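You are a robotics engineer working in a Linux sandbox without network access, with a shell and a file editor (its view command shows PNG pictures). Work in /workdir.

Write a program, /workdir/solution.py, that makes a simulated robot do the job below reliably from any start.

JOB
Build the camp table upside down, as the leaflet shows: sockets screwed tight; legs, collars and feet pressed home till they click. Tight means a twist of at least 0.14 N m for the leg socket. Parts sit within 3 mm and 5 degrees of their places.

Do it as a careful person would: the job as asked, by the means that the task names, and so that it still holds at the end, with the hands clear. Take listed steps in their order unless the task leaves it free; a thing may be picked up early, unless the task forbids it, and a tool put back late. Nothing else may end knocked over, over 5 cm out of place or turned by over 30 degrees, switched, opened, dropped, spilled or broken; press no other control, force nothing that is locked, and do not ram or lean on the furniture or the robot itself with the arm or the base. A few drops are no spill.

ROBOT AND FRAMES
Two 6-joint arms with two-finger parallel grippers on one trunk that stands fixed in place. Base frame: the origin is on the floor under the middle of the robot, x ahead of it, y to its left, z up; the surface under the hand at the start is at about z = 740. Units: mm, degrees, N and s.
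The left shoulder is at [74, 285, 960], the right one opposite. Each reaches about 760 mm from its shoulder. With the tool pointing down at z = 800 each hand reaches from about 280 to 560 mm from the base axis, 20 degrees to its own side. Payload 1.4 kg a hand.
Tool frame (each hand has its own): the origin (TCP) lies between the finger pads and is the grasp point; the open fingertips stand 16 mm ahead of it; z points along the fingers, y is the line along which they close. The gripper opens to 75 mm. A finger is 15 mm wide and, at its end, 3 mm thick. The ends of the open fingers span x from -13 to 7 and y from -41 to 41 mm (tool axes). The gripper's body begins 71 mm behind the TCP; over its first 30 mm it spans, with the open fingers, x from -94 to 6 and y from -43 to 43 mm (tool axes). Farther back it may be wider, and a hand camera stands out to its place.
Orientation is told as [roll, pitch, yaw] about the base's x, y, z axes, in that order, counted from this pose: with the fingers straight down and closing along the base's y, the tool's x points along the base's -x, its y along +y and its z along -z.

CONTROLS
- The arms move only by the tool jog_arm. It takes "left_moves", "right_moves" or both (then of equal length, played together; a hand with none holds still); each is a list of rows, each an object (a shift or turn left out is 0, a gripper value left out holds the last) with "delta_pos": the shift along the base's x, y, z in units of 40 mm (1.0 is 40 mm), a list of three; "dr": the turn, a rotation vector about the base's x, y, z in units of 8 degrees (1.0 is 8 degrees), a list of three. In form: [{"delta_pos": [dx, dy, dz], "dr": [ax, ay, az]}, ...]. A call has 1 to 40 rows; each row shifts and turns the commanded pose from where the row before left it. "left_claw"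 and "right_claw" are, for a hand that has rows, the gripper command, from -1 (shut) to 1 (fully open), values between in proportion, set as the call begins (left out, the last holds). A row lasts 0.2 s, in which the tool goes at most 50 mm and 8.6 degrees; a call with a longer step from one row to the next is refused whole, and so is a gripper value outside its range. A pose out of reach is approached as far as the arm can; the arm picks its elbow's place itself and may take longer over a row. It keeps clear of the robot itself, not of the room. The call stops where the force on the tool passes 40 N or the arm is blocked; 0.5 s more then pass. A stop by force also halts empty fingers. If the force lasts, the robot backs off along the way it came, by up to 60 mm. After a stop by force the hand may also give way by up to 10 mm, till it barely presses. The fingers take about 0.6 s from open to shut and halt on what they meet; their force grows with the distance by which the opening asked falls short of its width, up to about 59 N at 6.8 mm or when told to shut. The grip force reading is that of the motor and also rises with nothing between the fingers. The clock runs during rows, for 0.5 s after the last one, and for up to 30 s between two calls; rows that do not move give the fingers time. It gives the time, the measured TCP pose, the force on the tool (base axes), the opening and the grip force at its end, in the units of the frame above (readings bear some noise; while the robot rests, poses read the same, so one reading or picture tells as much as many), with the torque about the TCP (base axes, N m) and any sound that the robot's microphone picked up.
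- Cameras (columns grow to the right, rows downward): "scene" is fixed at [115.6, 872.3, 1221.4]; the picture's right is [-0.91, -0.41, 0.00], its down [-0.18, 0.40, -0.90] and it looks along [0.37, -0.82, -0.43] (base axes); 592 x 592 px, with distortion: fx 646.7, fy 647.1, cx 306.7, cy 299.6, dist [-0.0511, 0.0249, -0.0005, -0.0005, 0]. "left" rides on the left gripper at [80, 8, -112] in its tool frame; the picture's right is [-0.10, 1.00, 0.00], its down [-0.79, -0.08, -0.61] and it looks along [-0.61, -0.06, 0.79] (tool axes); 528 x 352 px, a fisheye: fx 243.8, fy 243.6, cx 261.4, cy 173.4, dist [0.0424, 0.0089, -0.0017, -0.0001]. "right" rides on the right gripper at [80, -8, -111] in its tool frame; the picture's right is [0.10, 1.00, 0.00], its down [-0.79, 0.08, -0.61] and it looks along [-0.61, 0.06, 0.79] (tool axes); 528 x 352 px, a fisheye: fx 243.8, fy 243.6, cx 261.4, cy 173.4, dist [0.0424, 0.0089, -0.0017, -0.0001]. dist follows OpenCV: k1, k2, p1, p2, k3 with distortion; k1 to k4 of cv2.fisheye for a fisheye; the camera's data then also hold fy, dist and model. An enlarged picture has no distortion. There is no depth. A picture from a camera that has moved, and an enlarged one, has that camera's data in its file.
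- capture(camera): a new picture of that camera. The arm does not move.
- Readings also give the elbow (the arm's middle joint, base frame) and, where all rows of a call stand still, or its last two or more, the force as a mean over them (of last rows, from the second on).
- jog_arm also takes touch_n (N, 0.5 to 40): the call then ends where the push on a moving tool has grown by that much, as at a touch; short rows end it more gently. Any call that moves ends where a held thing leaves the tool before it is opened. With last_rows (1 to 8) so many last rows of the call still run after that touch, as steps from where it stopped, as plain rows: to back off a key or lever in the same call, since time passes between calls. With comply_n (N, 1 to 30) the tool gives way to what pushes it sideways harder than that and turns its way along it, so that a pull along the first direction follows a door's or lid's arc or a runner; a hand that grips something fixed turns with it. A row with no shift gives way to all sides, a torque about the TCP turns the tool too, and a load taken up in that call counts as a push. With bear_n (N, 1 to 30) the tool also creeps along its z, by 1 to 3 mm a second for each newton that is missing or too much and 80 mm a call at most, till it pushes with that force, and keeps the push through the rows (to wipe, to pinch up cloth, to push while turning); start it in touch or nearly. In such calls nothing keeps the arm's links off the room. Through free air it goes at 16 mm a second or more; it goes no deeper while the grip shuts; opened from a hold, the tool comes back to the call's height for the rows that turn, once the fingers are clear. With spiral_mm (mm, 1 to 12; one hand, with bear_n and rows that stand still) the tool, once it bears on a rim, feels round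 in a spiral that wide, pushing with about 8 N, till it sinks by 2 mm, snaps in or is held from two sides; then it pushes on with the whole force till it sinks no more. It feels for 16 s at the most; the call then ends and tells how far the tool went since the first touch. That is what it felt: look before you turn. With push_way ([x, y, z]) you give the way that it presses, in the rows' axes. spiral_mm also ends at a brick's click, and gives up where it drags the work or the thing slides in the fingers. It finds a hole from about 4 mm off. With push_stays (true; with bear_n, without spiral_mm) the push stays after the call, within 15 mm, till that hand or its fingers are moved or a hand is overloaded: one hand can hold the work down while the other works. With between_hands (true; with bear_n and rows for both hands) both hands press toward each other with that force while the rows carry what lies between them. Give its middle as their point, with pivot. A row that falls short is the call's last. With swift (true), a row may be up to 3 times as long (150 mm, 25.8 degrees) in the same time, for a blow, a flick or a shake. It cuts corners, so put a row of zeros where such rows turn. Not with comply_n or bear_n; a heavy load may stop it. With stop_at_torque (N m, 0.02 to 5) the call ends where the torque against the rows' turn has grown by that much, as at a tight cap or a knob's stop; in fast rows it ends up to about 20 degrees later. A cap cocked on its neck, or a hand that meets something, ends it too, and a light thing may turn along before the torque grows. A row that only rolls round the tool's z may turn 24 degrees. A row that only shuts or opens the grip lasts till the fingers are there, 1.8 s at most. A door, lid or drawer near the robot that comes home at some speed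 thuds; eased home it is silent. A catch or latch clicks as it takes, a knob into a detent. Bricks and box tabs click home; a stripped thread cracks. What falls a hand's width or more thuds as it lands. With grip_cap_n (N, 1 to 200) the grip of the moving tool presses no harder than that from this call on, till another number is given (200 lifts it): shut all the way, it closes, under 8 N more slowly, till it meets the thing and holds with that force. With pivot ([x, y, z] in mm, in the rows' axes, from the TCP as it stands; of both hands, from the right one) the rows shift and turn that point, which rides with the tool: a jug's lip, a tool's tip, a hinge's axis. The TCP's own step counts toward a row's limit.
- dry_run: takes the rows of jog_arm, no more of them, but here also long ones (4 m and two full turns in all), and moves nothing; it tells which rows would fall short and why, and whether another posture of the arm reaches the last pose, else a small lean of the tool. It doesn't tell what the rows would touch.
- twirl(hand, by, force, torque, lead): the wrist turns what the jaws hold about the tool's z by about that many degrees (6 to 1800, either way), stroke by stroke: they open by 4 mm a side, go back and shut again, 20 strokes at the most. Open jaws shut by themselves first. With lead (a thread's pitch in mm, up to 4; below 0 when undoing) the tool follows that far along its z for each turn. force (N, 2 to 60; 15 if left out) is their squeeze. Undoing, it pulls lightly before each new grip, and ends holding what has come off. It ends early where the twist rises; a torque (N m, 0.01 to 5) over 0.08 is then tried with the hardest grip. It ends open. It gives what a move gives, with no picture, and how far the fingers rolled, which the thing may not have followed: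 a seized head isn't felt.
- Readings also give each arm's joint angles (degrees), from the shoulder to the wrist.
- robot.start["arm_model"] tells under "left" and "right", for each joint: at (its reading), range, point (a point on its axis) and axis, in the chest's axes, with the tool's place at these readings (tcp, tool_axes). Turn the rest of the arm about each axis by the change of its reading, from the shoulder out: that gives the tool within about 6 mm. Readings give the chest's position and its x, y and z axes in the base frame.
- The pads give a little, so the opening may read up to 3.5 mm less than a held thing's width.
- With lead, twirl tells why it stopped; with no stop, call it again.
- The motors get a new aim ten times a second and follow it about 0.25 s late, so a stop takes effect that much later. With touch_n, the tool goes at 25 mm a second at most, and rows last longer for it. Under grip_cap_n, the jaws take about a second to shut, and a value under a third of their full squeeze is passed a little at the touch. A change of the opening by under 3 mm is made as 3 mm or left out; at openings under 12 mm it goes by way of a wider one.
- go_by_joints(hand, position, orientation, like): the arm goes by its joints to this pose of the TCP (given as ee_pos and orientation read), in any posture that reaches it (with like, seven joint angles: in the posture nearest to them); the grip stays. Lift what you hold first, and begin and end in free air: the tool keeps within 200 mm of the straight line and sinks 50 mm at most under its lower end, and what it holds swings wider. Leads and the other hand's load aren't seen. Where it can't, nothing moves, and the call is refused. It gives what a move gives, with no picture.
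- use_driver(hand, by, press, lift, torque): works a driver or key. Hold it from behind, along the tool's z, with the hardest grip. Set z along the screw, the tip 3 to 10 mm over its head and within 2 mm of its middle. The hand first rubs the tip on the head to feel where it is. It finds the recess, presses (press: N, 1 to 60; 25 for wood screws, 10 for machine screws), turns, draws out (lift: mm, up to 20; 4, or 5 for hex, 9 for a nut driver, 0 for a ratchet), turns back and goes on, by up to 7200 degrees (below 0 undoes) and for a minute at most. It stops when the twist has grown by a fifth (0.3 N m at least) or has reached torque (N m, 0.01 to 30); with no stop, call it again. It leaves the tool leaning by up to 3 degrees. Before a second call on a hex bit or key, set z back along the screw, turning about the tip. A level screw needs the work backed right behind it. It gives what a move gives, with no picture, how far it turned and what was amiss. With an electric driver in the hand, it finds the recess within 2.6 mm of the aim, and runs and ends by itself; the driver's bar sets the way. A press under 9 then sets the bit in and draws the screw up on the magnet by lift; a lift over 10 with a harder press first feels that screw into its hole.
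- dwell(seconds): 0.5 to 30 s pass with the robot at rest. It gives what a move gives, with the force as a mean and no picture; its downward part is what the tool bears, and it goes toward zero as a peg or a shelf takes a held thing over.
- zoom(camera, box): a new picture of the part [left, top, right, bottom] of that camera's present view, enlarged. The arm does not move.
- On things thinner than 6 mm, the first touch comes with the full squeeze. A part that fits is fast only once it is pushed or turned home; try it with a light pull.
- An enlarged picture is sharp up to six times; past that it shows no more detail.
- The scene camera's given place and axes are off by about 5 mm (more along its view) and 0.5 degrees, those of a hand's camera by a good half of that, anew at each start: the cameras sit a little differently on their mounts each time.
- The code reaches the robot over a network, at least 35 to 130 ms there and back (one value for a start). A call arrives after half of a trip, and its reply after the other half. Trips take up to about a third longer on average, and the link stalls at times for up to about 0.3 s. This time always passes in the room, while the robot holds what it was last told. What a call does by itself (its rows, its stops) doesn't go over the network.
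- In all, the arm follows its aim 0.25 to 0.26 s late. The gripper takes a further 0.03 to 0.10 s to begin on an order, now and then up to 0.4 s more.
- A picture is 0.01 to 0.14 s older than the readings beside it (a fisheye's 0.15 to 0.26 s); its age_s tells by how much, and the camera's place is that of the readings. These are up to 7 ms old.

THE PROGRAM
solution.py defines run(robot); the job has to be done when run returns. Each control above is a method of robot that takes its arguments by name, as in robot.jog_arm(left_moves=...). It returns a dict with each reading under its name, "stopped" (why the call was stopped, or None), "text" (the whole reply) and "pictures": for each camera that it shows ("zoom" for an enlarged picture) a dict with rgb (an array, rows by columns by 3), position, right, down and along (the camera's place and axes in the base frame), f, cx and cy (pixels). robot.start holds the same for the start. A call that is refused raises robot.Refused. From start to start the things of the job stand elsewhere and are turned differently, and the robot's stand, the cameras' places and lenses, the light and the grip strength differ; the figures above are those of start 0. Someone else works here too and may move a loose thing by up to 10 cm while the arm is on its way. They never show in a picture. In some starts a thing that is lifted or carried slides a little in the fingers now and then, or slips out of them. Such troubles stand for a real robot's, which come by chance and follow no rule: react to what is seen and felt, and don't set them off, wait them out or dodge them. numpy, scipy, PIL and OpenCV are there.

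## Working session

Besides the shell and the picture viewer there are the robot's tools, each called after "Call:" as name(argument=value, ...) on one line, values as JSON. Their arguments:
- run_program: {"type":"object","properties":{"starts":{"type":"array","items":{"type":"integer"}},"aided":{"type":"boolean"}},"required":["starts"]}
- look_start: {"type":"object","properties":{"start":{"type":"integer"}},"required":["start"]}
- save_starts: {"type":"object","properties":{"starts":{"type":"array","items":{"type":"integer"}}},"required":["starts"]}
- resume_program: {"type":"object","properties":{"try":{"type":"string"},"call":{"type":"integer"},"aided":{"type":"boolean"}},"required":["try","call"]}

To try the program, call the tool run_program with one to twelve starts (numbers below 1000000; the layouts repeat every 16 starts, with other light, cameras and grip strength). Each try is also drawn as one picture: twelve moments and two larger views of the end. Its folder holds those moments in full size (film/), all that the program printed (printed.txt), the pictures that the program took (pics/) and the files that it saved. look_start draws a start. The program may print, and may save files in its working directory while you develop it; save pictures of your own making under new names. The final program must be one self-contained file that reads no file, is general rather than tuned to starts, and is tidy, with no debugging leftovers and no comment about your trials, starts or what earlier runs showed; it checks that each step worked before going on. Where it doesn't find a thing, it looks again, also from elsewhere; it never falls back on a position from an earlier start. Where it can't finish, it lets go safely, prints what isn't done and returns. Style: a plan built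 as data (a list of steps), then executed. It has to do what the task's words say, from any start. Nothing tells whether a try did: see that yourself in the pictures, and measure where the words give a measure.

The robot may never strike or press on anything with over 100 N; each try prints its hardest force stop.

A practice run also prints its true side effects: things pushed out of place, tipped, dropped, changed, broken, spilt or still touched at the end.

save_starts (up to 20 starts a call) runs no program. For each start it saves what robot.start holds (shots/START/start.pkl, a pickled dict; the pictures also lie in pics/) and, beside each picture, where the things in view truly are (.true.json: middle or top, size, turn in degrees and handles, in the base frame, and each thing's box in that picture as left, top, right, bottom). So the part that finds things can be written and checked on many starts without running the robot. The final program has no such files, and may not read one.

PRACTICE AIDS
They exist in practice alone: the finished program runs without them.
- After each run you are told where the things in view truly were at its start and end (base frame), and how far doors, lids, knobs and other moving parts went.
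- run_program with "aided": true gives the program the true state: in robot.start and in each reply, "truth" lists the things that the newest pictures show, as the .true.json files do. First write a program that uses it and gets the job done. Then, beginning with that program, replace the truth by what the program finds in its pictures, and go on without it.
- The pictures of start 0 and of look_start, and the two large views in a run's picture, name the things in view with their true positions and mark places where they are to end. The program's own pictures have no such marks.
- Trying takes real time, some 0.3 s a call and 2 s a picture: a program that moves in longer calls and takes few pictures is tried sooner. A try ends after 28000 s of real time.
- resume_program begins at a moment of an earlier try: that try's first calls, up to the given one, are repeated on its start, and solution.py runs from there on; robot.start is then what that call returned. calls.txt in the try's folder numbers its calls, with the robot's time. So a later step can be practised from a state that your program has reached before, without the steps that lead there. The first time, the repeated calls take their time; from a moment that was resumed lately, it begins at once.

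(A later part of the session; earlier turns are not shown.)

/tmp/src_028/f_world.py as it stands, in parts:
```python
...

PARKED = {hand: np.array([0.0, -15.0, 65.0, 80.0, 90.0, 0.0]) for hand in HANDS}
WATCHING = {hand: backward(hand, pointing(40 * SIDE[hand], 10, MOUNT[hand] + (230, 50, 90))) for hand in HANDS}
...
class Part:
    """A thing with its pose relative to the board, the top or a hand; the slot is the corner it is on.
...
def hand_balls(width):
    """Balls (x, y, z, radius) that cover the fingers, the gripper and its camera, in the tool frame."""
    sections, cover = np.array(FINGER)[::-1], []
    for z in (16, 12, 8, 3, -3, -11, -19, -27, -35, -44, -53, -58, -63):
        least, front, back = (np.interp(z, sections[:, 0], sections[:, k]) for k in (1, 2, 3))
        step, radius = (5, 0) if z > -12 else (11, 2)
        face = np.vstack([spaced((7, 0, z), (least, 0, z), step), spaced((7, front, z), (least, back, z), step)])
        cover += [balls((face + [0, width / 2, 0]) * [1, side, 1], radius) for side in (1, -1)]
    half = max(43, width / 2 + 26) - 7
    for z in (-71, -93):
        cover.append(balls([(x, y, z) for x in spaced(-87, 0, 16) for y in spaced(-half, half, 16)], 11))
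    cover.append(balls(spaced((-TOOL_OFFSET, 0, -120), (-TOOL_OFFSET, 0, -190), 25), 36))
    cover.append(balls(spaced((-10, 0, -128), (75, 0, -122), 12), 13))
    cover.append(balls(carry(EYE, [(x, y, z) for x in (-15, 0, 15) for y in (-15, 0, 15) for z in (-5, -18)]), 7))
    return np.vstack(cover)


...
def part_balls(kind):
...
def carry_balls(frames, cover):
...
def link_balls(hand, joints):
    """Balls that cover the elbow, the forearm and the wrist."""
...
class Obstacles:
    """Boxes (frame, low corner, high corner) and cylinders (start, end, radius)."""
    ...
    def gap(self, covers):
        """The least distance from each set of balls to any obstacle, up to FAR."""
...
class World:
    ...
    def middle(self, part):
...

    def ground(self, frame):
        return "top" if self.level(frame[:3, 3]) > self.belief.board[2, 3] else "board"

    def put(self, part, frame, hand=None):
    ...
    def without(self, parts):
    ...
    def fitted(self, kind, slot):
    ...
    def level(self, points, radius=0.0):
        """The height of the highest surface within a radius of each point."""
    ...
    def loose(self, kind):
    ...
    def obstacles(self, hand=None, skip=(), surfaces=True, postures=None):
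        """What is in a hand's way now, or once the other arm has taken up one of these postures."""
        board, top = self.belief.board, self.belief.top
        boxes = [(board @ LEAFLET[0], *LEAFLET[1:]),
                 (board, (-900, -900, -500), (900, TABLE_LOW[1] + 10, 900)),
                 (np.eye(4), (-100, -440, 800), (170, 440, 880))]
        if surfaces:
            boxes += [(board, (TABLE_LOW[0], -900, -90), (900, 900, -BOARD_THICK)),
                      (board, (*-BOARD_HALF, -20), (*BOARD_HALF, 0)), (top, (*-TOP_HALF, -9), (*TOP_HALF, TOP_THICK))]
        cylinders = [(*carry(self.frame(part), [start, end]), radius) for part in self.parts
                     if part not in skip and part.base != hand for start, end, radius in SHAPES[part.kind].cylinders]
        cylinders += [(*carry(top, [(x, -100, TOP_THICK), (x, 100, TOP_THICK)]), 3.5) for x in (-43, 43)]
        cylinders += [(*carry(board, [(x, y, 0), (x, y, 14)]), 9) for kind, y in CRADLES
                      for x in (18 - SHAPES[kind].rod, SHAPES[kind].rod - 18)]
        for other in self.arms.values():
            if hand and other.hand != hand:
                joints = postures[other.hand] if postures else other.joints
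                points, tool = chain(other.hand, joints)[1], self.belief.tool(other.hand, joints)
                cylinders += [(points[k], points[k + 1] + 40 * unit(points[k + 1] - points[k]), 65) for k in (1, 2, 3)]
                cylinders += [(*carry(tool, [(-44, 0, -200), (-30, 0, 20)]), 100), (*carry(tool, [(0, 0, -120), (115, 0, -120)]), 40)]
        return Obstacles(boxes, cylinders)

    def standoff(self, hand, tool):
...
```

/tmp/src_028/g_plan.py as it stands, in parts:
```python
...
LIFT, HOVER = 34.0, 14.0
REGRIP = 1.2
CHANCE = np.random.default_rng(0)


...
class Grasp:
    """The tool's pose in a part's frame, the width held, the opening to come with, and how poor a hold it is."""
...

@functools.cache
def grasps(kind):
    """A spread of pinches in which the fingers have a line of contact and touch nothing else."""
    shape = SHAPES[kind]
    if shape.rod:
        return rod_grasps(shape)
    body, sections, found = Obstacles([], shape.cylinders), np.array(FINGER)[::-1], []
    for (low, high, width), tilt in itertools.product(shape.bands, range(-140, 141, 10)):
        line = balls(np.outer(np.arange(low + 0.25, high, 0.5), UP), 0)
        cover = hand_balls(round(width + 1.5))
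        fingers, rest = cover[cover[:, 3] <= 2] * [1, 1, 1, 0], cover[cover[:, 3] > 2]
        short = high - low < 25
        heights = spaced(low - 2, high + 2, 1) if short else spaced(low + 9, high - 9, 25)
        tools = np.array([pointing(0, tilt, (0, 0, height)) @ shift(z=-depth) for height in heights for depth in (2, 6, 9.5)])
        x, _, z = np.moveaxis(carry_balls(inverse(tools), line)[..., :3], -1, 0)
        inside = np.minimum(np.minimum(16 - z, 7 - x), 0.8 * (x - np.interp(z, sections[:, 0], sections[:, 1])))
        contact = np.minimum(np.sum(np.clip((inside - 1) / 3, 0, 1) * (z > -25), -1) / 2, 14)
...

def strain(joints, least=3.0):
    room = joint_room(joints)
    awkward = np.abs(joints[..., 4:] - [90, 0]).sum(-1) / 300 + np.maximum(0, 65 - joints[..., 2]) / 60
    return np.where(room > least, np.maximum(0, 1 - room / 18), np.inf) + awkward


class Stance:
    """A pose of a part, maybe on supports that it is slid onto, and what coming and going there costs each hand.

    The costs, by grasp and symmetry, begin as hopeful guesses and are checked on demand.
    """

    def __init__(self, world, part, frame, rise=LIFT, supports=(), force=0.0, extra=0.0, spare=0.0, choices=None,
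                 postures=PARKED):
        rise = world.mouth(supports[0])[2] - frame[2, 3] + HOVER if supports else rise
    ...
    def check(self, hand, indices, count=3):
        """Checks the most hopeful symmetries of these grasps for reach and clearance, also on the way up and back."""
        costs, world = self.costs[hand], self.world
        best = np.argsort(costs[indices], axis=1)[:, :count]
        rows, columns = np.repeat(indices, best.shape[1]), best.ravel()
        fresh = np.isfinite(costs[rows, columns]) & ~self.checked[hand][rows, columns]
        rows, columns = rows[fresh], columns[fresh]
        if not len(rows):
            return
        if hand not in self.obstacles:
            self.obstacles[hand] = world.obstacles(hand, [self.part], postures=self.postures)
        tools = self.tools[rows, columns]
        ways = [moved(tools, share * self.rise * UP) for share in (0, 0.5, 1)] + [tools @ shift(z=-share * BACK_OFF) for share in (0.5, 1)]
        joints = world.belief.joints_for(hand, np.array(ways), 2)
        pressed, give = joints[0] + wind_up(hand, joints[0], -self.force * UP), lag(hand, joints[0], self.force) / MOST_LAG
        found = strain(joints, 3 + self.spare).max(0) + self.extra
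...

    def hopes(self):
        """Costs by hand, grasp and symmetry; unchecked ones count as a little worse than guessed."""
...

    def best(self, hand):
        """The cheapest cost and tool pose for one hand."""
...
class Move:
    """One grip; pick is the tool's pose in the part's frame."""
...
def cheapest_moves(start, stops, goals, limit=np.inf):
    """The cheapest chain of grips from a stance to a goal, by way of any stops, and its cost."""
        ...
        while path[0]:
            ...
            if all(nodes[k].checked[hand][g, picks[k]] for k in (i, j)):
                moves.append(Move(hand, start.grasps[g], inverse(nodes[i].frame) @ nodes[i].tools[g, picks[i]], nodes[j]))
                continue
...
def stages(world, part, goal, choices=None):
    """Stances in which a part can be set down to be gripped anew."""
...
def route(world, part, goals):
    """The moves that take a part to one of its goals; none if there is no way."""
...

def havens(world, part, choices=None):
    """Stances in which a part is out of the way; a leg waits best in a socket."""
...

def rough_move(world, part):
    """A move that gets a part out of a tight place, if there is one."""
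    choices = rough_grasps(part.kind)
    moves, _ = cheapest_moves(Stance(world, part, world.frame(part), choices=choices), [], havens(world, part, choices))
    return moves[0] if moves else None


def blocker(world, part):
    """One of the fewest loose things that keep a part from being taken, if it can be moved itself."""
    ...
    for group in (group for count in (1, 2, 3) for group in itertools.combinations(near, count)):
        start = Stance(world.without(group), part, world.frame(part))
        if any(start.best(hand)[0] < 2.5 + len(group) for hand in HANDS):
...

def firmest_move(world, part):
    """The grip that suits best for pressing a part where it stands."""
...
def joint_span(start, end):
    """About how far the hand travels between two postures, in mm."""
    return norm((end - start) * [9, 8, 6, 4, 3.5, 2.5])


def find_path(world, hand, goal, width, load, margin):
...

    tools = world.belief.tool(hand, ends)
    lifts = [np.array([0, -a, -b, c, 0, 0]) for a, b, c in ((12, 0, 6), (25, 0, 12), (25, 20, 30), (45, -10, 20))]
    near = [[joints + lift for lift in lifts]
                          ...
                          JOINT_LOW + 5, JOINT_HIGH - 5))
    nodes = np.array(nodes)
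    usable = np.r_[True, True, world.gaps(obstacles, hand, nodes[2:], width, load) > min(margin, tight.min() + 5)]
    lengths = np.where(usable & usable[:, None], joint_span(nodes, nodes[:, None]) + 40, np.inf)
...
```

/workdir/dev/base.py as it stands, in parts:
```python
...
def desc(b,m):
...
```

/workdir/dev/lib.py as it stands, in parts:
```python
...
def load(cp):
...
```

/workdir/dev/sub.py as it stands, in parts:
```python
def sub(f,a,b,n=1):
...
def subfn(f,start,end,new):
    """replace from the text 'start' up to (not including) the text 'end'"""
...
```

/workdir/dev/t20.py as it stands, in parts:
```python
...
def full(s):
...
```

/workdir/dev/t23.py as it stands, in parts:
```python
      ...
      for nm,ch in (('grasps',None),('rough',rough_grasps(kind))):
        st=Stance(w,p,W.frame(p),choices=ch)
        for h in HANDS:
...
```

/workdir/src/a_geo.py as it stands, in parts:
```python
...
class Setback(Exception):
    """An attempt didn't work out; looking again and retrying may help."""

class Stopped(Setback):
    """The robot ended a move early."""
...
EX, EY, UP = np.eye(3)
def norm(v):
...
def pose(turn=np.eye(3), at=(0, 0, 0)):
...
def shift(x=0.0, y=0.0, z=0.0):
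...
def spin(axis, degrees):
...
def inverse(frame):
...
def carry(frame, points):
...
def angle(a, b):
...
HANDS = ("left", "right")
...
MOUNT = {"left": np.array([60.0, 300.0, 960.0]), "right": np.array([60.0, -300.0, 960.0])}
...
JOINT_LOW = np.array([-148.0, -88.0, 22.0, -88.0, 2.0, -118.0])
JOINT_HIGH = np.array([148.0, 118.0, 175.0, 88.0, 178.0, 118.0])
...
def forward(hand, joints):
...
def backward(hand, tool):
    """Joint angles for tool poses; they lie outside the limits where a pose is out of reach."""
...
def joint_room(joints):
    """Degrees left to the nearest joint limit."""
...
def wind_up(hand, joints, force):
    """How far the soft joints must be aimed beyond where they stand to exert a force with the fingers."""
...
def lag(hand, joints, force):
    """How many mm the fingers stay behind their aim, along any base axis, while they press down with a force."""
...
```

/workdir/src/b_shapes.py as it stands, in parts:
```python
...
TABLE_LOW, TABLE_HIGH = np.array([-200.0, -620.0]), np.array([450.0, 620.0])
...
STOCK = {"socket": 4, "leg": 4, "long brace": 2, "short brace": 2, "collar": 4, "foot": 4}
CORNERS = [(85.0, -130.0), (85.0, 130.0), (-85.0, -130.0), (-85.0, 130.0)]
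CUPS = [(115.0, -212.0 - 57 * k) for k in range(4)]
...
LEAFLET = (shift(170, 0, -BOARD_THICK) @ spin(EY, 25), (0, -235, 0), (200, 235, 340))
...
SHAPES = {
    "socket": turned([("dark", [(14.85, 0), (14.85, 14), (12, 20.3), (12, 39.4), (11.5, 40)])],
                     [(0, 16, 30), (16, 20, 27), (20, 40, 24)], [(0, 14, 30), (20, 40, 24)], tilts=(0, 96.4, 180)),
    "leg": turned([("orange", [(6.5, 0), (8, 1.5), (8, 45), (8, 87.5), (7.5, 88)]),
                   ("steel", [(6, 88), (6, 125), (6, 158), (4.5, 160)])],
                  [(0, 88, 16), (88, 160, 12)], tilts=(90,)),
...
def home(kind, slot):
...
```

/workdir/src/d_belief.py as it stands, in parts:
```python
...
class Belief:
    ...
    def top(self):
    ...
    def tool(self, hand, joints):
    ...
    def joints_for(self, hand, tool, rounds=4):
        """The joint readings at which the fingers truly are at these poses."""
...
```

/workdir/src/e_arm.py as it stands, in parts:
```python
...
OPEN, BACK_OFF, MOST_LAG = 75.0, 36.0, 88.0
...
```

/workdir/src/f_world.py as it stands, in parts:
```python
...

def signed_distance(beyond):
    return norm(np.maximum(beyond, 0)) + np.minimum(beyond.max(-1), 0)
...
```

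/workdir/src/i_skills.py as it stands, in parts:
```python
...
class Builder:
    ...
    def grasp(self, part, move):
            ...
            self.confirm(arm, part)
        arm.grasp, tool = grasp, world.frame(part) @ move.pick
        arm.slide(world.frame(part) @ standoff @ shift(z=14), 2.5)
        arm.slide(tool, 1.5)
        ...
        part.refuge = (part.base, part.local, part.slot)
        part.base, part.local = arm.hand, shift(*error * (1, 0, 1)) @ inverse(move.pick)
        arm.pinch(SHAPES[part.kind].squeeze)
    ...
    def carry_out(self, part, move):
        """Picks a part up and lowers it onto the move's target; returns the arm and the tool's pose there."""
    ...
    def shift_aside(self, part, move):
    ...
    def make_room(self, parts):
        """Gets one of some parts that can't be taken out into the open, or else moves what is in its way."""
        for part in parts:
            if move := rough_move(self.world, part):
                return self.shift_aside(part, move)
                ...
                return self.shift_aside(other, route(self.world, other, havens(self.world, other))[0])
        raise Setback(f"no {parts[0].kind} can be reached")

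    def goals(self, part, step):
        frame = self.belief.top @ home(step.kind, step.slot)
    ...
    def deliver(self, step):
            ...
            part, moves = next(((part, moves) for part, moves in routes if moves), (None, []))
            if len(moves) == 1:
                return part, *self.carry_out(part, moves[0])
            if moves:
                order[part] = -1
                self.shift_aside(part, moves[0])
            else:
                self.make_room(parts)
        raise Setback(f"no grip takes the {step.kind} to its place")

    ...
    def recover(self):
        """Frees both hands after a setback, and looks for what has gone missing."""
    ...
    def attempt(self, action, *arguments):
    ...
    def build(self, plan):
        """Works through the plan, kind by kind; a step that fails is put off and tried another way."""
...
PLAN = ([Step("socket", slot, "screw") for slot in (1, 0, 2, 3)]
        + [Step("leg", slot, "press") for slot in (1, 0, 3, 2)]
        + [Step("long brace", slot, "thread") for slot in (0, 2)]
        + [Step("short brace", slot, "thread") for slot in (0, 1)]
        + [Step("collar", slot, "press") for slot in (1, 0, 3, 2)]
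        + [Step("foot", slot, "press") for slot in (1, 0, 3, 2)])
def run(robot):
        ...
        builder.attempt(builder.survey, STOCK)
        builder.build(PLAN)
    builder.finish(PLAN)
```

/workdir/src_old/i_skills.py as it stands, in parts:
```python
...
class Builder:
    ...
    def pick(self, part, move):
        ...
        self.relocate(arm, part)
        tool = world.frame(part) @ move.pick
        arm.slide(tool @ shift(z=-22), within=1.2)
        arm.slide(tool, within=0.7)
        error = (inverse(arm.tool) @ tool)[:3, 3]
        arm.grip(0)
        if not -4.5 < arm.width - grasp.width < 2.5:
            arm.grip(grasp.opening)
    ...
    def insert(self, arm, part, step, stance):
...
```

View /workdir/shots/8/pics/000_scene.png

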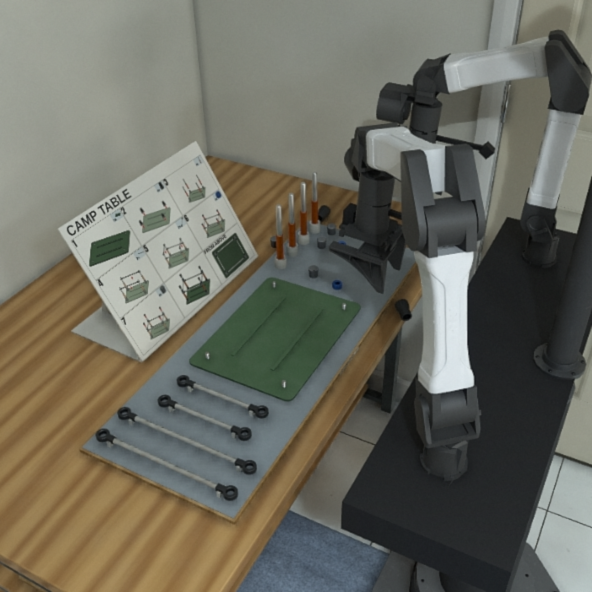

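```bash
cd /workdir; cat dev/sub.py; cp -r src /tmp/src_pre030; python - <<'EOF'
import sys;sys.path.insert(0,'dev')
from sub import *
sub('f_world',"""        step, radius = (5, 0) if z > -12 else (11, 2)
""","""        step, radius, least = (5, 0, least) if z > -12 else (11, 2, np.interp(z, (-63, -27, -12), (-94, -54, -26)))
""")
sub('f_world',"""        boxes = [(board @ LEAFLET[0], *LEAFLET[1:]),
                 (board, (-900, -900, -500), (900, TABLE_LOW[1] + 10, 900)),
                 (np.eye(4), (-100, -440, 800), (170, 440, 880))]
""","""        boxes = [TRUNK, (board @ LEAFLET[0], *LEAFLET[1:]), (board, (-900, -900, -500), (900, TABLE_LOW[1] + 10, 900))]
""")
sub('f_world',"""        return Obstacles(boxes, cylinders)
""","""        return Obstacles(boxes, cylinders + ARM_BASES)
""")
sub('f_world',"""PARKED = {""","""TRUNK = (np.eye(4), (-100, -440, 800), (170, 440, 880))
ARM_BASES = [(MOUNT[hand] - 80 * UP, MOUNT[hand] + 70 * UP, 55) for hand in HANDS]
PARKED = {""")
subfn('f_world','gaps','''    def cover(self, hand, joints, width, load=None, spare=0.0):
        """Balls that cover an arm in these postures; load is the kind and tool-frame pose of what it holds."""
        cover = hand_balls(round(width))
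        cover = cover + np.outer(cover[:, 3] > 0, [0, 0, 0, spare])
        if load:
            cover = np.vstack([cover, carry_balls(load[1], part_balls(load[0]))])
        return np.concatenate([carry_balls(self.belief.tool(hand, joints), cover), link_balls(hand, joints)], -2)
''')
EOF
grep -n "gaps(" src/*.py; tail -12 src/f_world.py
```

```text
def sub(f,a,b,n=1):
    p='/workdir/src/'+f if not f.startswith('/') else f
    s=open(p).read();assert s.count(a)>=1,(f,a);assert n==0 or s.count(a)==1,('multi',f,a);open(p,'w').write(s.replace(a,b))
def subfn(f,start,end,new):
    """replace from the text 'start' up to (not including) the text 'end'"""
    p='/workdir/src/'+f;s=open(p).read();i=s.index(start);j=s.index(end,i+1) if end else len(s);open(p,'w').write(s[:i]+new+s[j:])
src/f_world.py:217:    def gaps(self, obstacles, hand, joints, width, load=None, spare=0.0):
src/g_plan.py:141:                gaps = world.gaps(self.obstacles[hand], hand, posture[alive], opening, spare=self.spare)
src/g_plan.py:324:    tight = world.gaps(obstacles, hand, ends, width, load) - 1.5
src/g_plan.py:330:        return all((world.gaps(obstacles, hand, samples[k::4], width, load) >= needed[k::4]).all()
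src/g_plan.py:343:    usable = np.r_[True, True, world.gaps(obstacles, hand, nodes[2:], width, load) > min(margin, tight.min() + 5)]
src/g_plan.py:377:    order = order[world.gaps(world.obstacles(hand, postures=None if beside else PARKED), hand, joints[order], OPEN) > 20][:80]
        return tools[least + clear[least:].argmax()]

    def gaps(self, obstacles, hand, joints, width, load=None, spare=0.0):
        """Clearances of an arm in these postures; load is the kind and tool-frame pose of what it holds."""
        cover = hand_balls(round(width))
        cover = cover + np.outer(cover[:, 3] > 0, [0, 0, 0, spare])
        if load:
            cover = np.vstack([cover, carry_balls(load[1], part_balls(load[0]))])
        tools = self.belief.tool(hand, joints)
        return obstacles.gap(np.concatenate([carry_balls(tools, cover), link_balls(hand, joints)], -2))

Traceback (most recent call last):
  File "<stdin>", line 3, in <module>
  File "/workdir/dev/sub.py", line 3, in sub
    s=open(p).read();assert s.count(a)>=1,(f,a);assert n==0 or s.count(a)==1,('multi',f,a);open(p,'w').write(s.replace(a,b))
      ~~~~^^^
FileNotFoundError: [Errno 2] No such file or directory: '/workdir/src/f_world'
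```

```bash
cd /workdir; python - <<'EOF'
import sys;sys.path.insert(0,'dev')
from sub import *
F,G,I='f_world.py','g_plan.py','i_skills.py'
sub(F,"""        step, radius = (5, 0) if z > -12 else (11, 2)
""","""        step, radius, least = (5, 0, least) if z > -12 else (11, 2, np.interp(z, (-63, -27, -12), (-94, -54, -26)))
""")
sub(F,"""        boxes = [(board @ LEAFLET[0], *LEAFLET[1:]),
                 (board, (-900, -900, -500), (900, TABLE_LOW[1] + 10, 900)),
                 (np.eye(4), (-100, -440, 800), (170, 440, 880))]
""","""        boxes = [TRUNK, (board @ LEAFLET[0], *LEAFLET[1:]), (board, (-900, -900, -500), (900, TABLE_LOW[1] + 10, 900))]
""")
sub(F,"""        return Obstacles(boxes, cylinders)
""","""        return Obstacles(boxes, cylinders + ARM_BASES)
""")
sub(F,"""PARKED = {""","""TRUNK = (np.eye(4), (-100, -440, 800), (170, 440, 880))
ARM_BASES = [(MOUNT[hand] - 80 * UP, MOUNT[hand] + 70 * UP, 55) for hand in HANDS]
PARKED = {""")
sub(F,"""def signed_distance(beyond):""","""def bulk_balls(hand, joints, tools):
    \"\"\"Balls that cover an arm and its gripper, without the fingers.\"\"\"
    cover = hand_balls(0)
    return np.concatenate([carry_balls(tools, cover[cover[:, 3] > 2]), link_balls(hand, joints)], -2)


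def signed_distance(beyond):""")
subfn(G,"        pressed, give = joints[0]","    def hopes(self):",'''        found, least = strain(joints, 3 + self.spare).max(0) + self.extra, np.full(len(rows), np.inf)
        if self.force:
            found += pressing_cost(hand, joints[0], self.force)
        for posture, opening in itertools.product(joints, set(self.openings[rows])):
            alive = np.isfinite(found) & (least > 1.5) & (self.openings[rows] == opening)
            if alive.any():
                gaps = world.gaps(self.obstacles[hand], hand, posture[alive], opening, spare=self.spare)
                least[alive] = np.minimum(least[alive], gaps)
        found += 0.5 * np.maximum(0, 1 - least / 10) + 1.0 * np.maximum(0, 1 - least / 4)
        found += 2.5 * np.maximum(0, 1 - self.things.gap(bulk_balls(hand, joints[0], tools)) / 14)
        costs[rows, columns] = np.where(least > 1.5, found, np.inf)
        self.checked[hand][rows, columns] = True

    @functools.cached_property
    def things(self):
        return self.world.obstacles(skip=[self.part], surfaces=False)

''')
sub(G,'''class Stance:''','''def pressing_cost(hand, joints, force):
    """How badly postures suit for pressing: the joints give way, and the pose aimed at has to be within reach."""
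    pressed, give = joints + wind_up(hand, joints, -force * UP), lag(hand, joints, force) / MOST_LAG
    free = Obstacles([TRUNK], ARM_BASES).gap(bulk_balls(hand, pressed, forward(hand, pressed))) > 0
    return np.where(free & (joint_room(pressed) > 0), give + 2 * np.maximum(0, give - 1), 3)


class Stance:''')
# rough grasps
subfn(G,'''@functools.cache
def rough_grasps''',"def strain(",'''@functools.cache
def rough_grasps(kind):
    """Narrow and slanted pinches for getting a part out of a tight place, and the holds that they straighten into."""
    shape = SHAPES[kind]
    picks, holds = [], []
    for grasp, slant in itertools.product(grasps(kind), (0,) if shape.long else (-22, -11, 0, 11, 22)):
        frame = shift(*shape.middle) @ spin(EX, slant) @ shift(*-shape.middle) @ grasp.frame
        across = carry(inverse(frame), shape.vertices)[:, 1]
        opening = round((np.ptp(across) if slant else grasp.width) + 7)
        frame = frame @ shift(y=(across.min() + across.max()) / 2 * bool(slant))
        picks.append(Grasp(frame, grasp.width, opening, grasp.cost + abs(slant) / 20))
        holds.append(replace(grasp, opening=opening))
    return picks, holds


''')
sub(G,"Move(hand, start.grasps[g], inverse","Move(hand, nodes[j].grasps[g], inverse")
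sub(G,'''    choices = rough_grasps(part.kind)
    moves, _ = cheapest_moves(Stance(world, part, world.frame(part), choices=choices), [], havens(world, part, choices))
''','''    picks, holds = rough_grasps(part.kind)
    moves, _ = cheapest_moves(Stance(world, part, world.frame(part), choices=picks), [], havens(world, part, holds))
''')
sub(G,"start = Stance(world.without(group), part, world.frame(part))","start = Stance(world.without(group), part, world.frame(part), choices=rough_grasps(part.kind)[0])")
# path
sub(G,'''    return norm((end - start) * [9, 8, 6, 4, 3.5, 2.5])
''','''    return norm((end - start) * JOINT_LEVERS)
''')
sub(G,"REGRIP = 1.2\n","REGRIP = 1.2\nJOINT_LEVERS = np.array([9, 8, 6, 4, 3.5, 2.5])\n")
sub(G,'''    tools = world.belief.tool(hand, ends)
    lifts''','''    def way_out(joints):
        for _ in range(12):
            tries = np.clip(joints + CHANCE.normal(0, 7 / JOINT_LEVERS, (40, 6)), JOINT_LOW + 2, JOINT_HIGH - 2)
            joints = tries[np.argmax(world.gaps(obstacles, hand, tries, width, load) + 0.3 * forward(hand, tries)[:, 2, 3])]
            yield joints

    tools = world.belief.tool(hand, ends)
    lifts''')
sub(G,'''    nodes = np.array(nodes)
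''','''    nodes = np.array(nodes + [joints for end in ends if margin < 15 for joints in way_out(end)])
''')
sub(G,"world.gaps(obstacles, hand, nodes[2:], width, load) > min(margin, tight.min() + 5)]","world.gaps(obstacles, hand, nodes[2:], width, load) > min(margin, tight.min() + 2)]")
# grasp
sub(I,'''        arm.grasp, tool = grasp, world.frame(part) @ move.pick
''','''        tool = world.frame(part) @ move.pick
        joints = self.belief.joints_for(arm.hand, tool)[None]
        if world.gaps(world.obstacles(arm.hand, [part]), arm.hand, joints, grasp.opening) < 0 or joint_room(joints) < 1:
            raise Outdated(f"the {part.kind} needs another grip where it lies now")
        arm.grasp = grasp
''')
sub(I,"shift(*error * (1, 0, 1)) @ inverse(move.pick)","shift(*error * (1, 0, 1)) @ inverse(grasp.frame)")
sub(I,'''            if len(moves) == 1:
                return part, *self.carry_out(part, moves[0])
            if moves:
                order[part] = -1
                self.shift_aside(part, moves[0])
            else:
                self.make_room(parts)
''','''            with contextlib.suppress(Outdated):
                if len(moves) == 1:
                    return part, *self.carry_out(part, moves[0])
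                if moves:
                    order[part] = -1
                    self.shift_aside(part, moves[0])
                else:
                    self.make_room(parts)
''')
sub('a_geo.py','''class Stopped(Setback):''','''class Outdated(Setback):
    """A closer look has shown that a move needs planning anew."""


class Stopped(Setback):''')
EOF
sed -i 's/Stance(w,p,W.frame(p),choices=ch)/Stance(w,p,W.frame(p),choices=ch and ch[0])/' dev/t23.py
(OMP_NUM_THREADS=1 timeout 550 python dev/t20.py 12 > /tmp/t12.txt 2>&1 &) ; OMP_NUM_THREADS=1 timeout 500 python dev/t20.py 14 > /tmp/t14.txt 2>&1; OMP_NUM_THREADS=1 python dev/t22.py | head -16;  cat /tmp/t12.txt /tmp/t14.txt | cut -c1-150
```

```text
1 [ 404. -227.  759.] ['l pt50 ga50 w22 > [629, 110, 883] t0 Fmax 11;']
  goal [58. 53. 84. -8. 93.  7.] [ 382. -200.  794.] gap [18.46] noarm [18.46] [True, True, True, True, True, True]
1 [ 495. -377.  758.] ['r pt0 ga0 w22 > [444, -265, 753] t0;', 'l pt50 ga50 w22 > [629, 110, 883] t0 Fmax 11;']
  goal [-11.  56.  63.  61.  90.   1.] [ 495. -376.  806.] gap [25.] noarm [25.] [True, True, True, True, True, True]
1 [ 463. -205.  758.] ['l pt50 ga50 w22 > [629, 110, 883] t0 Fmax 11;']
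  goal [ 59.  62.  63.  10. 115.  29.] [ 430. -193.  794.] gap [19.54] noarm [19.54] [True, True, True, True, True, True]
1 [ 606. -364.  758.] ['r pt50 ga50 w22 > [400, 124, 753] t0;', 'l pt50 ga50 w22 > [629, 110, 883] t0 Fmax 11;']
  goal [ -7.  40. 112. -22.  93.   3.] [ 572. -358.  794.] gap [6.43] noarm [6.43] [True, True, True, True, True, True]
3 [ 404. -227.  759.] ['l pt50 ga50 w22 > [465, 153, 883] t0 Fmax 14;']
  goal [58. 53. 84. -8. 93.  7.] [ 382. -200.  794.] gap [18.46] noarm [18.46] [True, True, True, True, True, True]
3 [ 495. -377.  758.] ['r pt40 ga40 w22 > [465, 153, 883] t0 Fmax 12;']
  goal [  2.  42.  94.  38. 130.  82.] [ 490. -348.  798.] gap [25.] noarm [25.] [True, True, True, True, True, True]
3 [ 463. -205.  758.] ['l pt50 ga50 w22 > [465, 153, 883] t0 Fmax 14;']
  goal [ 59.  62.  63.  10. 115.  29.] [ 430. -193.  794.] gap [19.54] noarm [19.54] [True, True, True, True, True, True]
3 [ 606. -364.  758.] ['r pt50 ga50 w22 > [465, 153, 883] t0 Fmax 10;']
  goal [ -7.  40. 112. -22.  93.   3.] [ 572. -358.  794.] gap [6.43] noarm [6.43] [True, True, True, True, True, True]
start 12 (535, -50)
    final socket [ 513. -325.  765.] r pt60 ga60 w24 > [620, 80, 757] t0;
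     stroke left 50 110.0
    aside socket [ 585. -493.  754.] r pt80 ga80 w30 > [418, -264, 767] t96;
    final socket [ 418. -284.  765.] r pt60 ga60 w24 > [620, -180, 757] t0;
     stroke right 40 110.0
    aside leg [ 650. -319.  831.] r pt50 ga50 w16 > [620, -180, 775] t0;
    aside leg [ 650. -376.  831.] r pt60 ga60 w16 > [620, 80, 775] t0;
    aside leg [ 650. -262.  831.] r pt40 ga40 w16 > [650, -319, 751] t0;
    aside leg [ 650. -319.  831.] r pt40 ga40 w16 > [650, -376, 751] t0;
    aside leg [ 650. -376.  831.] r pt40 ga40 w16 > [650, -319, 751] t0;
    aside leg [ 650. -319.  831.] r pt40 ga40 w16 > [650, -376, 751] t0;
    aside leg [ 650. -376.  831.] r pt40 ga40 w16 > [650, -319, 751] t0;
    aside leg [ 650. -319.  831.] r pt40 ga40 w16 > [650, -376, 751] t0;
    aside leg [ 650. -376.  831.] r pt40 ga40 w16 > [650, -319, 751] t0;
    aside leg [ 650. -319.  831.] r pt40 ga40 w16 > [650, -376, 751] t0;
  FAIL socket 2 no grip takes the socket to its place
  slow 31
     stroke right 0 170.0
  FAIL socket 3 no socket can be found
     stroke left 0 170.0
    final leg [ 650. -376.  831.] r pt40 ga40 w16 > [450, 80, 775] t0 Fmax 14;
    final leg [ 650. -433.  831.] r pt40 ga40 w16 > [450, -180, 775] t0 Fmax 19;
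    final long brace [535. 277. 763.] l pt52 ga52 w7 > [620, -50, 860] t0;
    final long brace [535. 335. 763.] l pt21 ga21 w7 > [450, -50, 860] t0;
    final short brace [535. 161. 763.] l pt52 ga52 w7 > [535, -180, 870] t0;
    final short brace [535. 219. 763.] l pt30 ga30 w7 > [535, 80, 870] t0;
    aside collar [ 476. -241.  757.] r pt0 ga0 w22 > [418, -271, 751] t0;
    final collar [ 418. -271.  757.] l pt50 ga50 w22 > [620, 80, 881] t0 Fmax 10;
    final collar [ 521. -371.  757.] r pt40 ga40 w22 > [620, -180, 881] t0 Fmax 13;
    final collar [ 390. -202.  757.] l pt50 ga50 w22 > [450, 80, 881] t0 Fmax 14;
  FAIL collar 2 no collar can be found
    final foot [ 359. -105.  751.] l pt50 ga50 w23 > [620, 80, 921] t0 Fmax 10;
    final foot [ 564. -250.  762.] r pt40 ga40 w23 > [620, -180, 921] t0 Fmax 13;
    final foot [ 565. -376.  762.] r pt40 ga40 w23 > [450, 80, 921] t0 Fmax 14;
  FAIL foot 2 no foot can be found
start 14 (385, 50)
    aside socket [ 447. -181.  765.] r pt120 ga120 w30 > [399, -16, 773] t96;
    final socket [385.  -2. 771.] r pt60 ga60 w24 > [470, 180, 757] t0;
     stroke left 0 170.0
    aside socket [ 305. -396.  754.] r pt100 ga100 w30 > [399, -16, 773] t96;
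    final socket [385.  -2. 771.] r pt60 ga60 w24 > [470, -80, 757] t0;
     stroke right 10 100.0
    aside socket [ 203. -374.  754.] r pt90 ga90 w40 > [399, -16, 773] t96;
    final socket [385.  -2. 771.] r pt60 ga60 w24 > [300, -80, 757] t0;
     stroke right 0 170.0
  FAIL socket 3 no socket can be found
     stroke left 0 170.0
    final leg [ 500. -162.  831.] l pt50 ga50 w16 > [470, 180, 775] t0 Fmax 20;
    final leg [ 500. -219.  831.] r pt20 ga20 w12 > [470, -80, 775] t0 Fmax 24;
    final leg [ 500. -276.  831.] r pt30 ga30 w12 > [300, 180, 775] t0 Fmax 17;
    final leg [ 500. -333.  831.] r pt10 ga10 w12 > [300, -80, 775] t0 Fmax 48;
    final long brace [385. 377. 763.] l pt21 ga21 w7 > [470, 50, 860] t0;
    final long brace [385. 435. 763.] l pt0 ga0 w7 > [300, 50, 860] t0;
    final short brace [385. 261. 763.] l pt30 ga30 w7 > [385, -80, 870] t0;
    final short brace [385. 319. 763.] l pt15 ga15 w7 > [385, 180, 870] t0;
    final collar [ 318. -152.  757.] l pt10 ga10 w22 > [470, 180, 881] t0 Fmax 26;
    final collar [ 454. -283.  757.] r pt20 ga20 w22 > [470, -80, 881] t0 Fmax 24;
  FAIL collar 3 no collar can be reached
  FAIL collar 2 no collar can be found
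    final foot [ 373. -148.  762.] l pt30 ga30 w23 > [470, 180, 921] t0 Fmax 22;
    final foot [ 349. -211.  762.] r pt20 ga20 w23 > [470, -80, 921] t0 Fmax 24;
    final foot [ 444. -330.  762.] r pt40 ga40 w23 > [300, 180, 921] t0 Fmax 14;
  FAIL foot 2 no foot can be found
```

```bash
cd /workdir; python - <<'EOF'
import sys;sys.path.insert(0,'dev')
from sub import *
F,G,I='f_world.py','g_plan.py','i_skills.py'
subfn(G,"def havens(","def rough_move(",'''def havens(world, part, blocked, choices=None):
    """Stances in which a part is away from a blocked one; a leg waits best in a socket."""
    sockets = [other for other in world.parts if other.kind == "socket" and other.done and not world.fitted("leg", other.slot)]
    if part.kind == "leg" and sockets:
        return [Stance(world, part, world.belief.top @ home("leg", socket.slot), supports=[socket]) for socket in sockets]
    return [stance for stance in stages(world, part, world.middle(part), choices)
            if norm((stance.frame[:3, 3] - world.middle(blocked))[:2]) > (80 if part is blocked else 170)]


''')
sub(G,"havens(world, part, holds))","havens(world, part, part, holds))")
subfn(G,"def blocker(","def firmest_move(",'''def clearing_move(world, part):
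    """One of the fewest loose things that keep a part from being taken, and a move that gets it out of the way."""
    near = sorted((other for kind in STOCK for other in world.loose(kind) if other is not part),
                  key=lambda other: norm((world.middle(other) - world.middle(part))[:2]))[:4]
    for group in (group for count in (1, 2, 3) for group in itertools.combinations(near, count)):
        start = Stance(world.without(group), part, world.frame(part), choices=rough_grasps(part.kind)[0])
        if any(start.best(hand)[0] < 2.5 + len(group) for hand in HANDS):
            for other in group:
                if moves := route(world, other, havens(world, other, part)):
                    return other, moves[0]
    return None


''')
sub(G,'''    """A move that gets a part out of a tight place, if there is one."""''','''    """A part and a move that gets it out of a tight place, if there is one."""''')
sub(G,"    return moves[0] if moves else None\n","    return (part, moves[0]) if moves else None\n")
subfn(I,'''        for part in parts:
            if move := rough_move''','''        raise Setback(f"no {parts[0].kind} can be reached")''','''        for way, part in itertools.product((rough_move, clearing_move), parts):
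            if found := way(self.world, part):
                return self.shift_aside(*found)
''')
EOF
cat > dev/t23.py <<'EOF'
import sys;sys.argv=sys.argv[:1]
exec(open('/workdir/dev/t20.py').read())
b=full(14);W=b.world;p=min(W.loose('collar'),key=lambda p:norm(W.middle(p)[:2]-(218,9)))
picks,holds=rough_grasps('collar');st=Stance(W,p,W.frame(p),choices=picks)
for h in HANDS:
    st.check(h,np.arange(len(picks)),36)
    for g,k in np.argwhere(np.isfinite(st.costs[h])): T=st.tools[g,k];print(h,g,g%5,st.costs[h][g,k].round(2),picks[g].opening,holds[g].frame[:3,3],angle(holds[g].frame[:3,2],-UP).round(),T[:3,2],backward(h,T).round())
print(rough_move(W,p))
for step in PLAN[:12]:
    q=W.loose(step.kind);
    if q: q=q[0];W.put(q,W.belief.top@home(step.kind,step.slot));q.slot=step.slot
print(rough_move(W,p))
st=Stance(W,p,W.frame(p),choices=picks);print([st.best(h)[0] for h in HANDS])
EOF
OMP_NUM_THREADS=1 python dev/t23.py | cut -c1-200
```

```text
right 160 0 3.34 31 [ 6.11  0.   18.45] 40.0 [-0.15  0.5  -0.85] [ 43.  32. 134.  -1.  62.  82.]
None
None
[np.float64(inf), np.float64(inf)]
```

```bash
cd /workdir; cat > dev/t23.py <<'EOF'
import sys;sys.argv=sys.argv[:1]
exec(open('/workdir/dev/t20.py').read())
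b=full(14);W=b.world;p=min(W.loose('collar'),key=lambda p:norm(W.middle(p)[:2]-(218,9)));F=W.frame(p);m=W.middle(p);print(m,F[:3,2])
rng=np.random.default_rng(0)
def brute():
  R=Rotation.random(300000,random_state=0).as_matrix();R=R[(R[:,2,2]<-0.2)&(np.abs(R[:,:,1]@F[:3,2])<0.45)]
  off=np.c_[rng.uniform(-4,4,len(R)),np.zeros(len(R)),rng.uniform(6,13,len(R))]
  T=pose(R,m-(R@off[...,None])[...,0])
  for h in HANDS:
    q=backward(h,T);ok=joint_room(q)>4;O=W.obstacles(h,[p],postures=PARKED)
    i=np.flatnonzero(ok)[:6000];g=W.gaps(O,h,q[i],31);print(h,ok.sum(),(g>1.5).sum())
    for k in np.argsort(-g)[:5]: j=i[k];print('  ',g[k].round(1),'z',T[j,:3,2],'y',T[j,:3,1],'off',off[j],'slant',(90-angle(T[j,:3,1],F[:3,2])).round(),'tilt',angle(T[j,:3,2],-F[:3,2]).round(),q[j].round())
brute()
for step in PLAN[:12]:
    q=W.loose(step.kind);
    if q: q=q[0];W.put(q,W.belief.top@home(step.kind,step.slot));q.slot=step.slot
brute()
print(sorted({(round(angle(g.frame[:3,2],-UP)*np.sign(g.frame[0,2]+1e-9)),*carry(inverse(g.frame),SHAPES['collar'].middle)[[0,2]].round(1).tolist()) for g in grasps('collar')}))
EOF
OMP_NUM_THREADS=1 python dev/t23.py | cut -c1-2500
```

```text
[218.   9. 751.] [-0.58 -0.35  0.73]
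left 28861 3
   2.5 z [-0.37 -0.18 -0.91] y [-0.23  0.97 -0.1 ] off [-2.92  0.   12.9 ] slant -16.0 tilt 67.0 [ 44.  43. 107.  39.  67.  54.]
   1.9 z [-0.35  0.11 -0.93] y [0.02 0.99 0.11] off [-3.78  0.   11.5 ] slant -16.0 tilt 59.0 [50. 51. 90. 57. 78. 48.]
   1.9 z [-0.28 -0.26 -0.92] y [-0.29  0.94 -0.17] off [-2.99  0.   10.47] slant -17.0 tilt 65.0 [ 44.  38. 116.  27.  68.  59.]
   1.1 z [-0.24  0.11 -0.96] y [0.05 0.99 0.1 ] off [-0.44  0.   12.8 ] slant -18.0 tilt 53.0 [52. 47. 94. 52. 83. 49.]
   1.0 z [-0.31  0.31 -0.9 ] y [0.36 0.91 0.19] off [-2.95  0.   11.27] slant -23.0 tilt 54.0 [55. 60. 74. 71. 86. 35.]
right 25441 3
   2.5 z [-0.37 -0.18 -0.91] y [-0.23  0.97 -0.1 ] off [-2.92  0.   12.9 ] slant -16.0 tilt 67.0 [53. 59. 75. 68. 79. 39.]
   1.9 z [-0.35  0.11 -0.93] y [0.02 0.99 0.11] off [-3.78  0.   11.5 ] slant -16.0 tilt 59.0 [48. 47. 99. 44. 70. 47.]
   1.9 z [-0.28 -0.26 -0.92] y [-0.29  0.94 -0.17] off [-2.99  0.   10.47] slant -17.0 tilt 65.0 [56. 59. 74. 68. 85. 39.]
   1.1 z [-0.24  0.11 -0.96] y [0.05 0.99 0.1 ] off [-0.44  0.   12.8 ] slant -18.0 tilt 53.0 [ 50.  42. 104.  38.  75.  52.]
   1.0 z [-0.31  0.31 -0.9 ] y [0.36 0.91 0.19] off [-2.95  0.   11.27] slant -23.0 tilt 54.0 [ 44.  39. 115.  26.  64.  64.]
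left 28854 0
   -2.5 z [-0.03 -0.27 -0.96] y [-0.76  0.64 -0.16] off [ 0.53  0.   12.33] slant 6.0 tilt 54.0 [ 47.  26. 135.   8.  78.  97.]
   -2.8 z [-0.03 -0.48 -0.88] y [-0.82  0.52 -0.26] off [-3.07  0.   12.79] slant 6.0 tilt 63.0 [ 43.  27. 145. -11.  69. 101.]
   -2.8 z [ 0.05  0.56 -0.83] y [0.9  0.33 0.28] off [-2.1   0.   11.83] slant -26.0 tilt 34.0 [ 68.  69.  62.  81. 105.   7.]
   -3.0 z [-0.05 -0.19 -0.98] y [-0.84  0.54 -0.06] off [-1.56  0.   12.63] slant 15.0 tilt 51.0 [ 50.  26. 132.  15.  81. 107.]
   -3.1 z [-0.08 -0.34 -0.94] y [-0.9   0.44 -0.08] off [-1.56  0.   12.88] slant 18.0 tilt 59.0 [ 46.  26. 138.   4.  73. 110.]
right 25439 0
   -3.5 z [-0.05 -0.19 -0.98] y [-0.84  0.54 -0.06] off [-1.56  0.   12.63] slant 15.0 tilt 51.0 [63. 51. 86. 54. 92.  7.]
   -4.3 z [ 0.   -0.27 -0.96] y [-0.95  0.31 -0.09] off [-0.98  0.   11.12] slant 22.0 tilt 52.0 [67. 54. 81. 59. 96. -4.]
   -4.6 z [-0.04 -0.17 -0.98] y [-0.8   0.59 -0.07] off [-1.99  0.   12.15] slant 12.0 tilt 50.0 [63. 49. 88. 52. 92. 10.]
   -4.6 z [-0.06 -0.17 -0.98] y [-0.94  0.34 -0.  ] off [-0.68  0.   12.14] slant 25.0 tilt 51.0 [64. 50. 87. 53. 91. -6.]
   -4.7 z [-0.06 -0.04 -1.  ] y [-0.93  0.37  0.04] off [-3.78  0.   12.03] slant 26.0 tilt 47.0 [63. 43. 97. 43. 88. -6.]
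[(-140, -5.1, -4.1), (-140, -5.1, -0.1), (-140, -5.1, 3.4), (-140, -2.7, 6.3), (-130, -6.1, 0.9), (-130, -6.1, 4.4), (-130, -3.2, 3.3), (-130, -3.2, 6.8), (-120, -6.9, -2.0), (-120, -6.9, 2.0), (-120, -3.7, 3.9), (-120, -3.7, 7.4), (-110, -7.5, -0.7), (-110, -4.9, 4.2), (-110, -4.0, 0.6), (-110, -2.2, 8.7), (-100, -6.0, 0.9), (-100, -3.2, 5.4), (-100, -2.3, 1.6), (-100, -1.4, 9.3), (-90, -4.2, 2.0), (-90, -2.4, 6.0), (-90, -1.4, 9.5), (-90, -0.5, 2.0), (-80, -7.0, 3.2), (-80, -3.2, 2.6), (-80, -2.3, 6.4), (-80, -1.4, 9.7), (-70, -3.1, 3.1), (-70, -1.3, 6.5), (-70, -0.4, 9.7), (-70, 0.4, 1.8), (-40, -3.3, 13.5), (-30, -4.0, 12.9), (-20, -2.7, 13.5), (-10, -0.7, 13.7), (0, 0.0, 12.8), (10, 0.7, 13.7), (20, 1.8, 14.4), (30, 3.1, 14.8), (40, 3.9, 14.2), (50, 4.7, 13.4), (60, 5.3, 12.6), (70, -6.6, 3.6), (70, -3.1, 0.9), (70, -3.1, 4.9), (70, -2.2, 8.7), (80, -7.0, 0.8), (80, -3.2, 1.4), (80, -3.2, 5.4), (80, -1.4, 9.3), (90, -7.1, 2.0), (90, -3.3, 2.0), (90, -2.4, 6.0), (90, -1.4, 9.5), (100, -7.0, 3.2), (100, -3.2, 2.6), (100, -2.3, 6.4), (100, -0.5, 9.6), (110, -3.1, 3.1), (110, -1.3, 6.5), (110, -0.4, 9.7), (110, 0.4, 1.8), (120, -5.3, 5.1), (120, -2.0, 3.2), (120, -1.2, 6.7), (120, -0.4, 9.7), (130, -1.8, 3.5), (130, -1.1, 6.9), (130, -0.4, 9.8), (130, 1.1, 1.1), (140, -3.3, 6.0), (140, -0.9, 3.1), (140, -0.3, 6.4), (140, -0.3, 9.9)]
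```

```bash
cd /workdir; python - <<'EOF'
import sys;sys.path.insert(0,'dev')
from sub import *
F,G,I='f_world.py','g_plan.py','i_skills.py'
subfn(G,'''@functools.cache
def rough_grasps''',"def strain(",'''@functools.cache
def rough_grasps(kind):
    """Narrow, shallow and slanted pinches for getting a part out of a tight place, and the holds that they straighten into."""
    shape, picks, holds = SHAPES[kind], [], []
    shallow = [replace(grasp, frame=grasp.frame @ shift(x=aside, z=-3.5), cost=grasp.cost + 0.5) for grasp in grasps(kind)
               for aside in (0, 2) if shape.height < 25 and 8 < carry(inverse(grasp.frame), shape.middle)[2] < 10]
    for grasp, slant in itertools.product(grasps(kind) + shallow, (0,) if shape.long else range(-24, 25, 8)):
        frame = shift(*shape.middle) @ spin(EX, slant) @ shift(*-shape.middle) @ grasp.frame
        across = carry(inverse(frame), shape.vertices)[:, 1]
        opening = round((np.ptp(across) if slant else grasp.width) + 7)
        frame = frame @ shift(y=(across.min() + across.max()) / 2 * bool(slant))
        picks.append(Grasp(frame, grasp.width, opening, grasp.cost + abs(slant) / 20))
        holds.append(replace(grasp, opening=opening))
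    return picks, holds


''')
subfn(G,"def havens(","def rough_move(",'''def havens(world, part, blocked, choices=None):
    """Stances in which a part is away from a blocked one. A leg waits best in a socket; collars and feet keep off the top."""
    sockets = [other for other in world.parts if other.kind == "socket" and other.done and not world.fitted("leg", other.slot)]
    if part.kind == "leg" and sockets:
        return [Stance(world, part, world.belief.top @ home("leg", socket.slot), supports=[socket]) for socket in sockets]
    return [stance for stance in stages(world, part, world.middle(part), choices)
            if norm((stance.frame[:3, 3] - world.middle(blocked))[:2]) > (80 if part is blocked else 170)
            and not (part.kind in TOPPINGS and world.ground(stance.frame, 50) == "top")]


''')
sub(G,"def firmest_move(",'''def hemmed_in(world, plan):
    """The loose collars and feet that will be hard to take once the legs and braces stand."""
    later = world.without([part for part in world.parts if SHAPES[part.kind].long])
    later.parts += [Part(step.kind, "top", home(step.kind, step.slot)) for step in plan if step.kind not in TOPPINGS]
    starts = [Stance(later, part, world.frame(part)) for kind in TOPPINGS for part in world.loose(kind)]
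    return [start.part for start in starts if world.ground(start.frame, 100) == "top" and min(start.best(hand)[0] for hand in HANDS) > 2]


def firmest_move(''')
sub(F,'''    def ground(self, frame):
        return "top" if self.level(frame[:3, 3]) >''','''    def ground(self, frame, radius=0.0):
        return "top" if self.level(frame[:3, 3], radius) >''')
sub('b_shapes.py','CORNERS =','TOPPINGS = ("collar", "foot")\nCORNERS =')
sub(I,'''    def goals(self, part, step):''','''    def fetch_early(self, plan):
        """Moves the small parts that the frame would shut in to where they stay within reach."""
        for _ in range(4):
            if parts := hemmed_in(self.world, plan):
                if not self.attempt(self.make_room, parts):
                    self.recover()

    def goals(self, part, step):''')
sub(I,'''        builder.build(PLAN)
''','''        builder.fetch_early(PLAN)
        builder.build(PLAN)
''')
EOF
cat > dev/t23.py <<'EOF'
import sys;A=sys.argv[1:];sys.argv=sys.argv[:1]
exec(open('/workdir/dev/t20.py').read())
for s in map(int,A):
    b=full(s);W=b.world;t=time.time();P=hemmed_in(W,PLAN);print(s,[(p.kind,W.middle(p).round()) for p in P],round(time.time()-t,1),flush=True)
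    for p in P:
        t=time.time();r=rough_move(W,p);print('   ',r and desc(b,r[1]),r and r[1].grasp.opening,round(time.time()-t,1))
EOF
OMP_NUM_THREADS=1 python dev/t23.py 14 0 1 2 3 4 5 6 7 8 9 10 11 12 13 15 | cut -c1-250
```

```text
14 [('collar', array([218.,   9., 751.]))] 4.2
    r pt71 ga70 w22 > [417, -236, 762] t90; 31 8.0
0 [] 1.2
1 [] 2.0
2 [] 2.0
3 [] 2.5
4 [] 1.1
5 [] 3.3
6 [] 2.2
7 [] 1.5
8 [] 1.6
9 [] 2.3
10 [] 1.2
11 [] 1.3
12 [] 2.9
13 [] 1.7
15 [] 0.9
```

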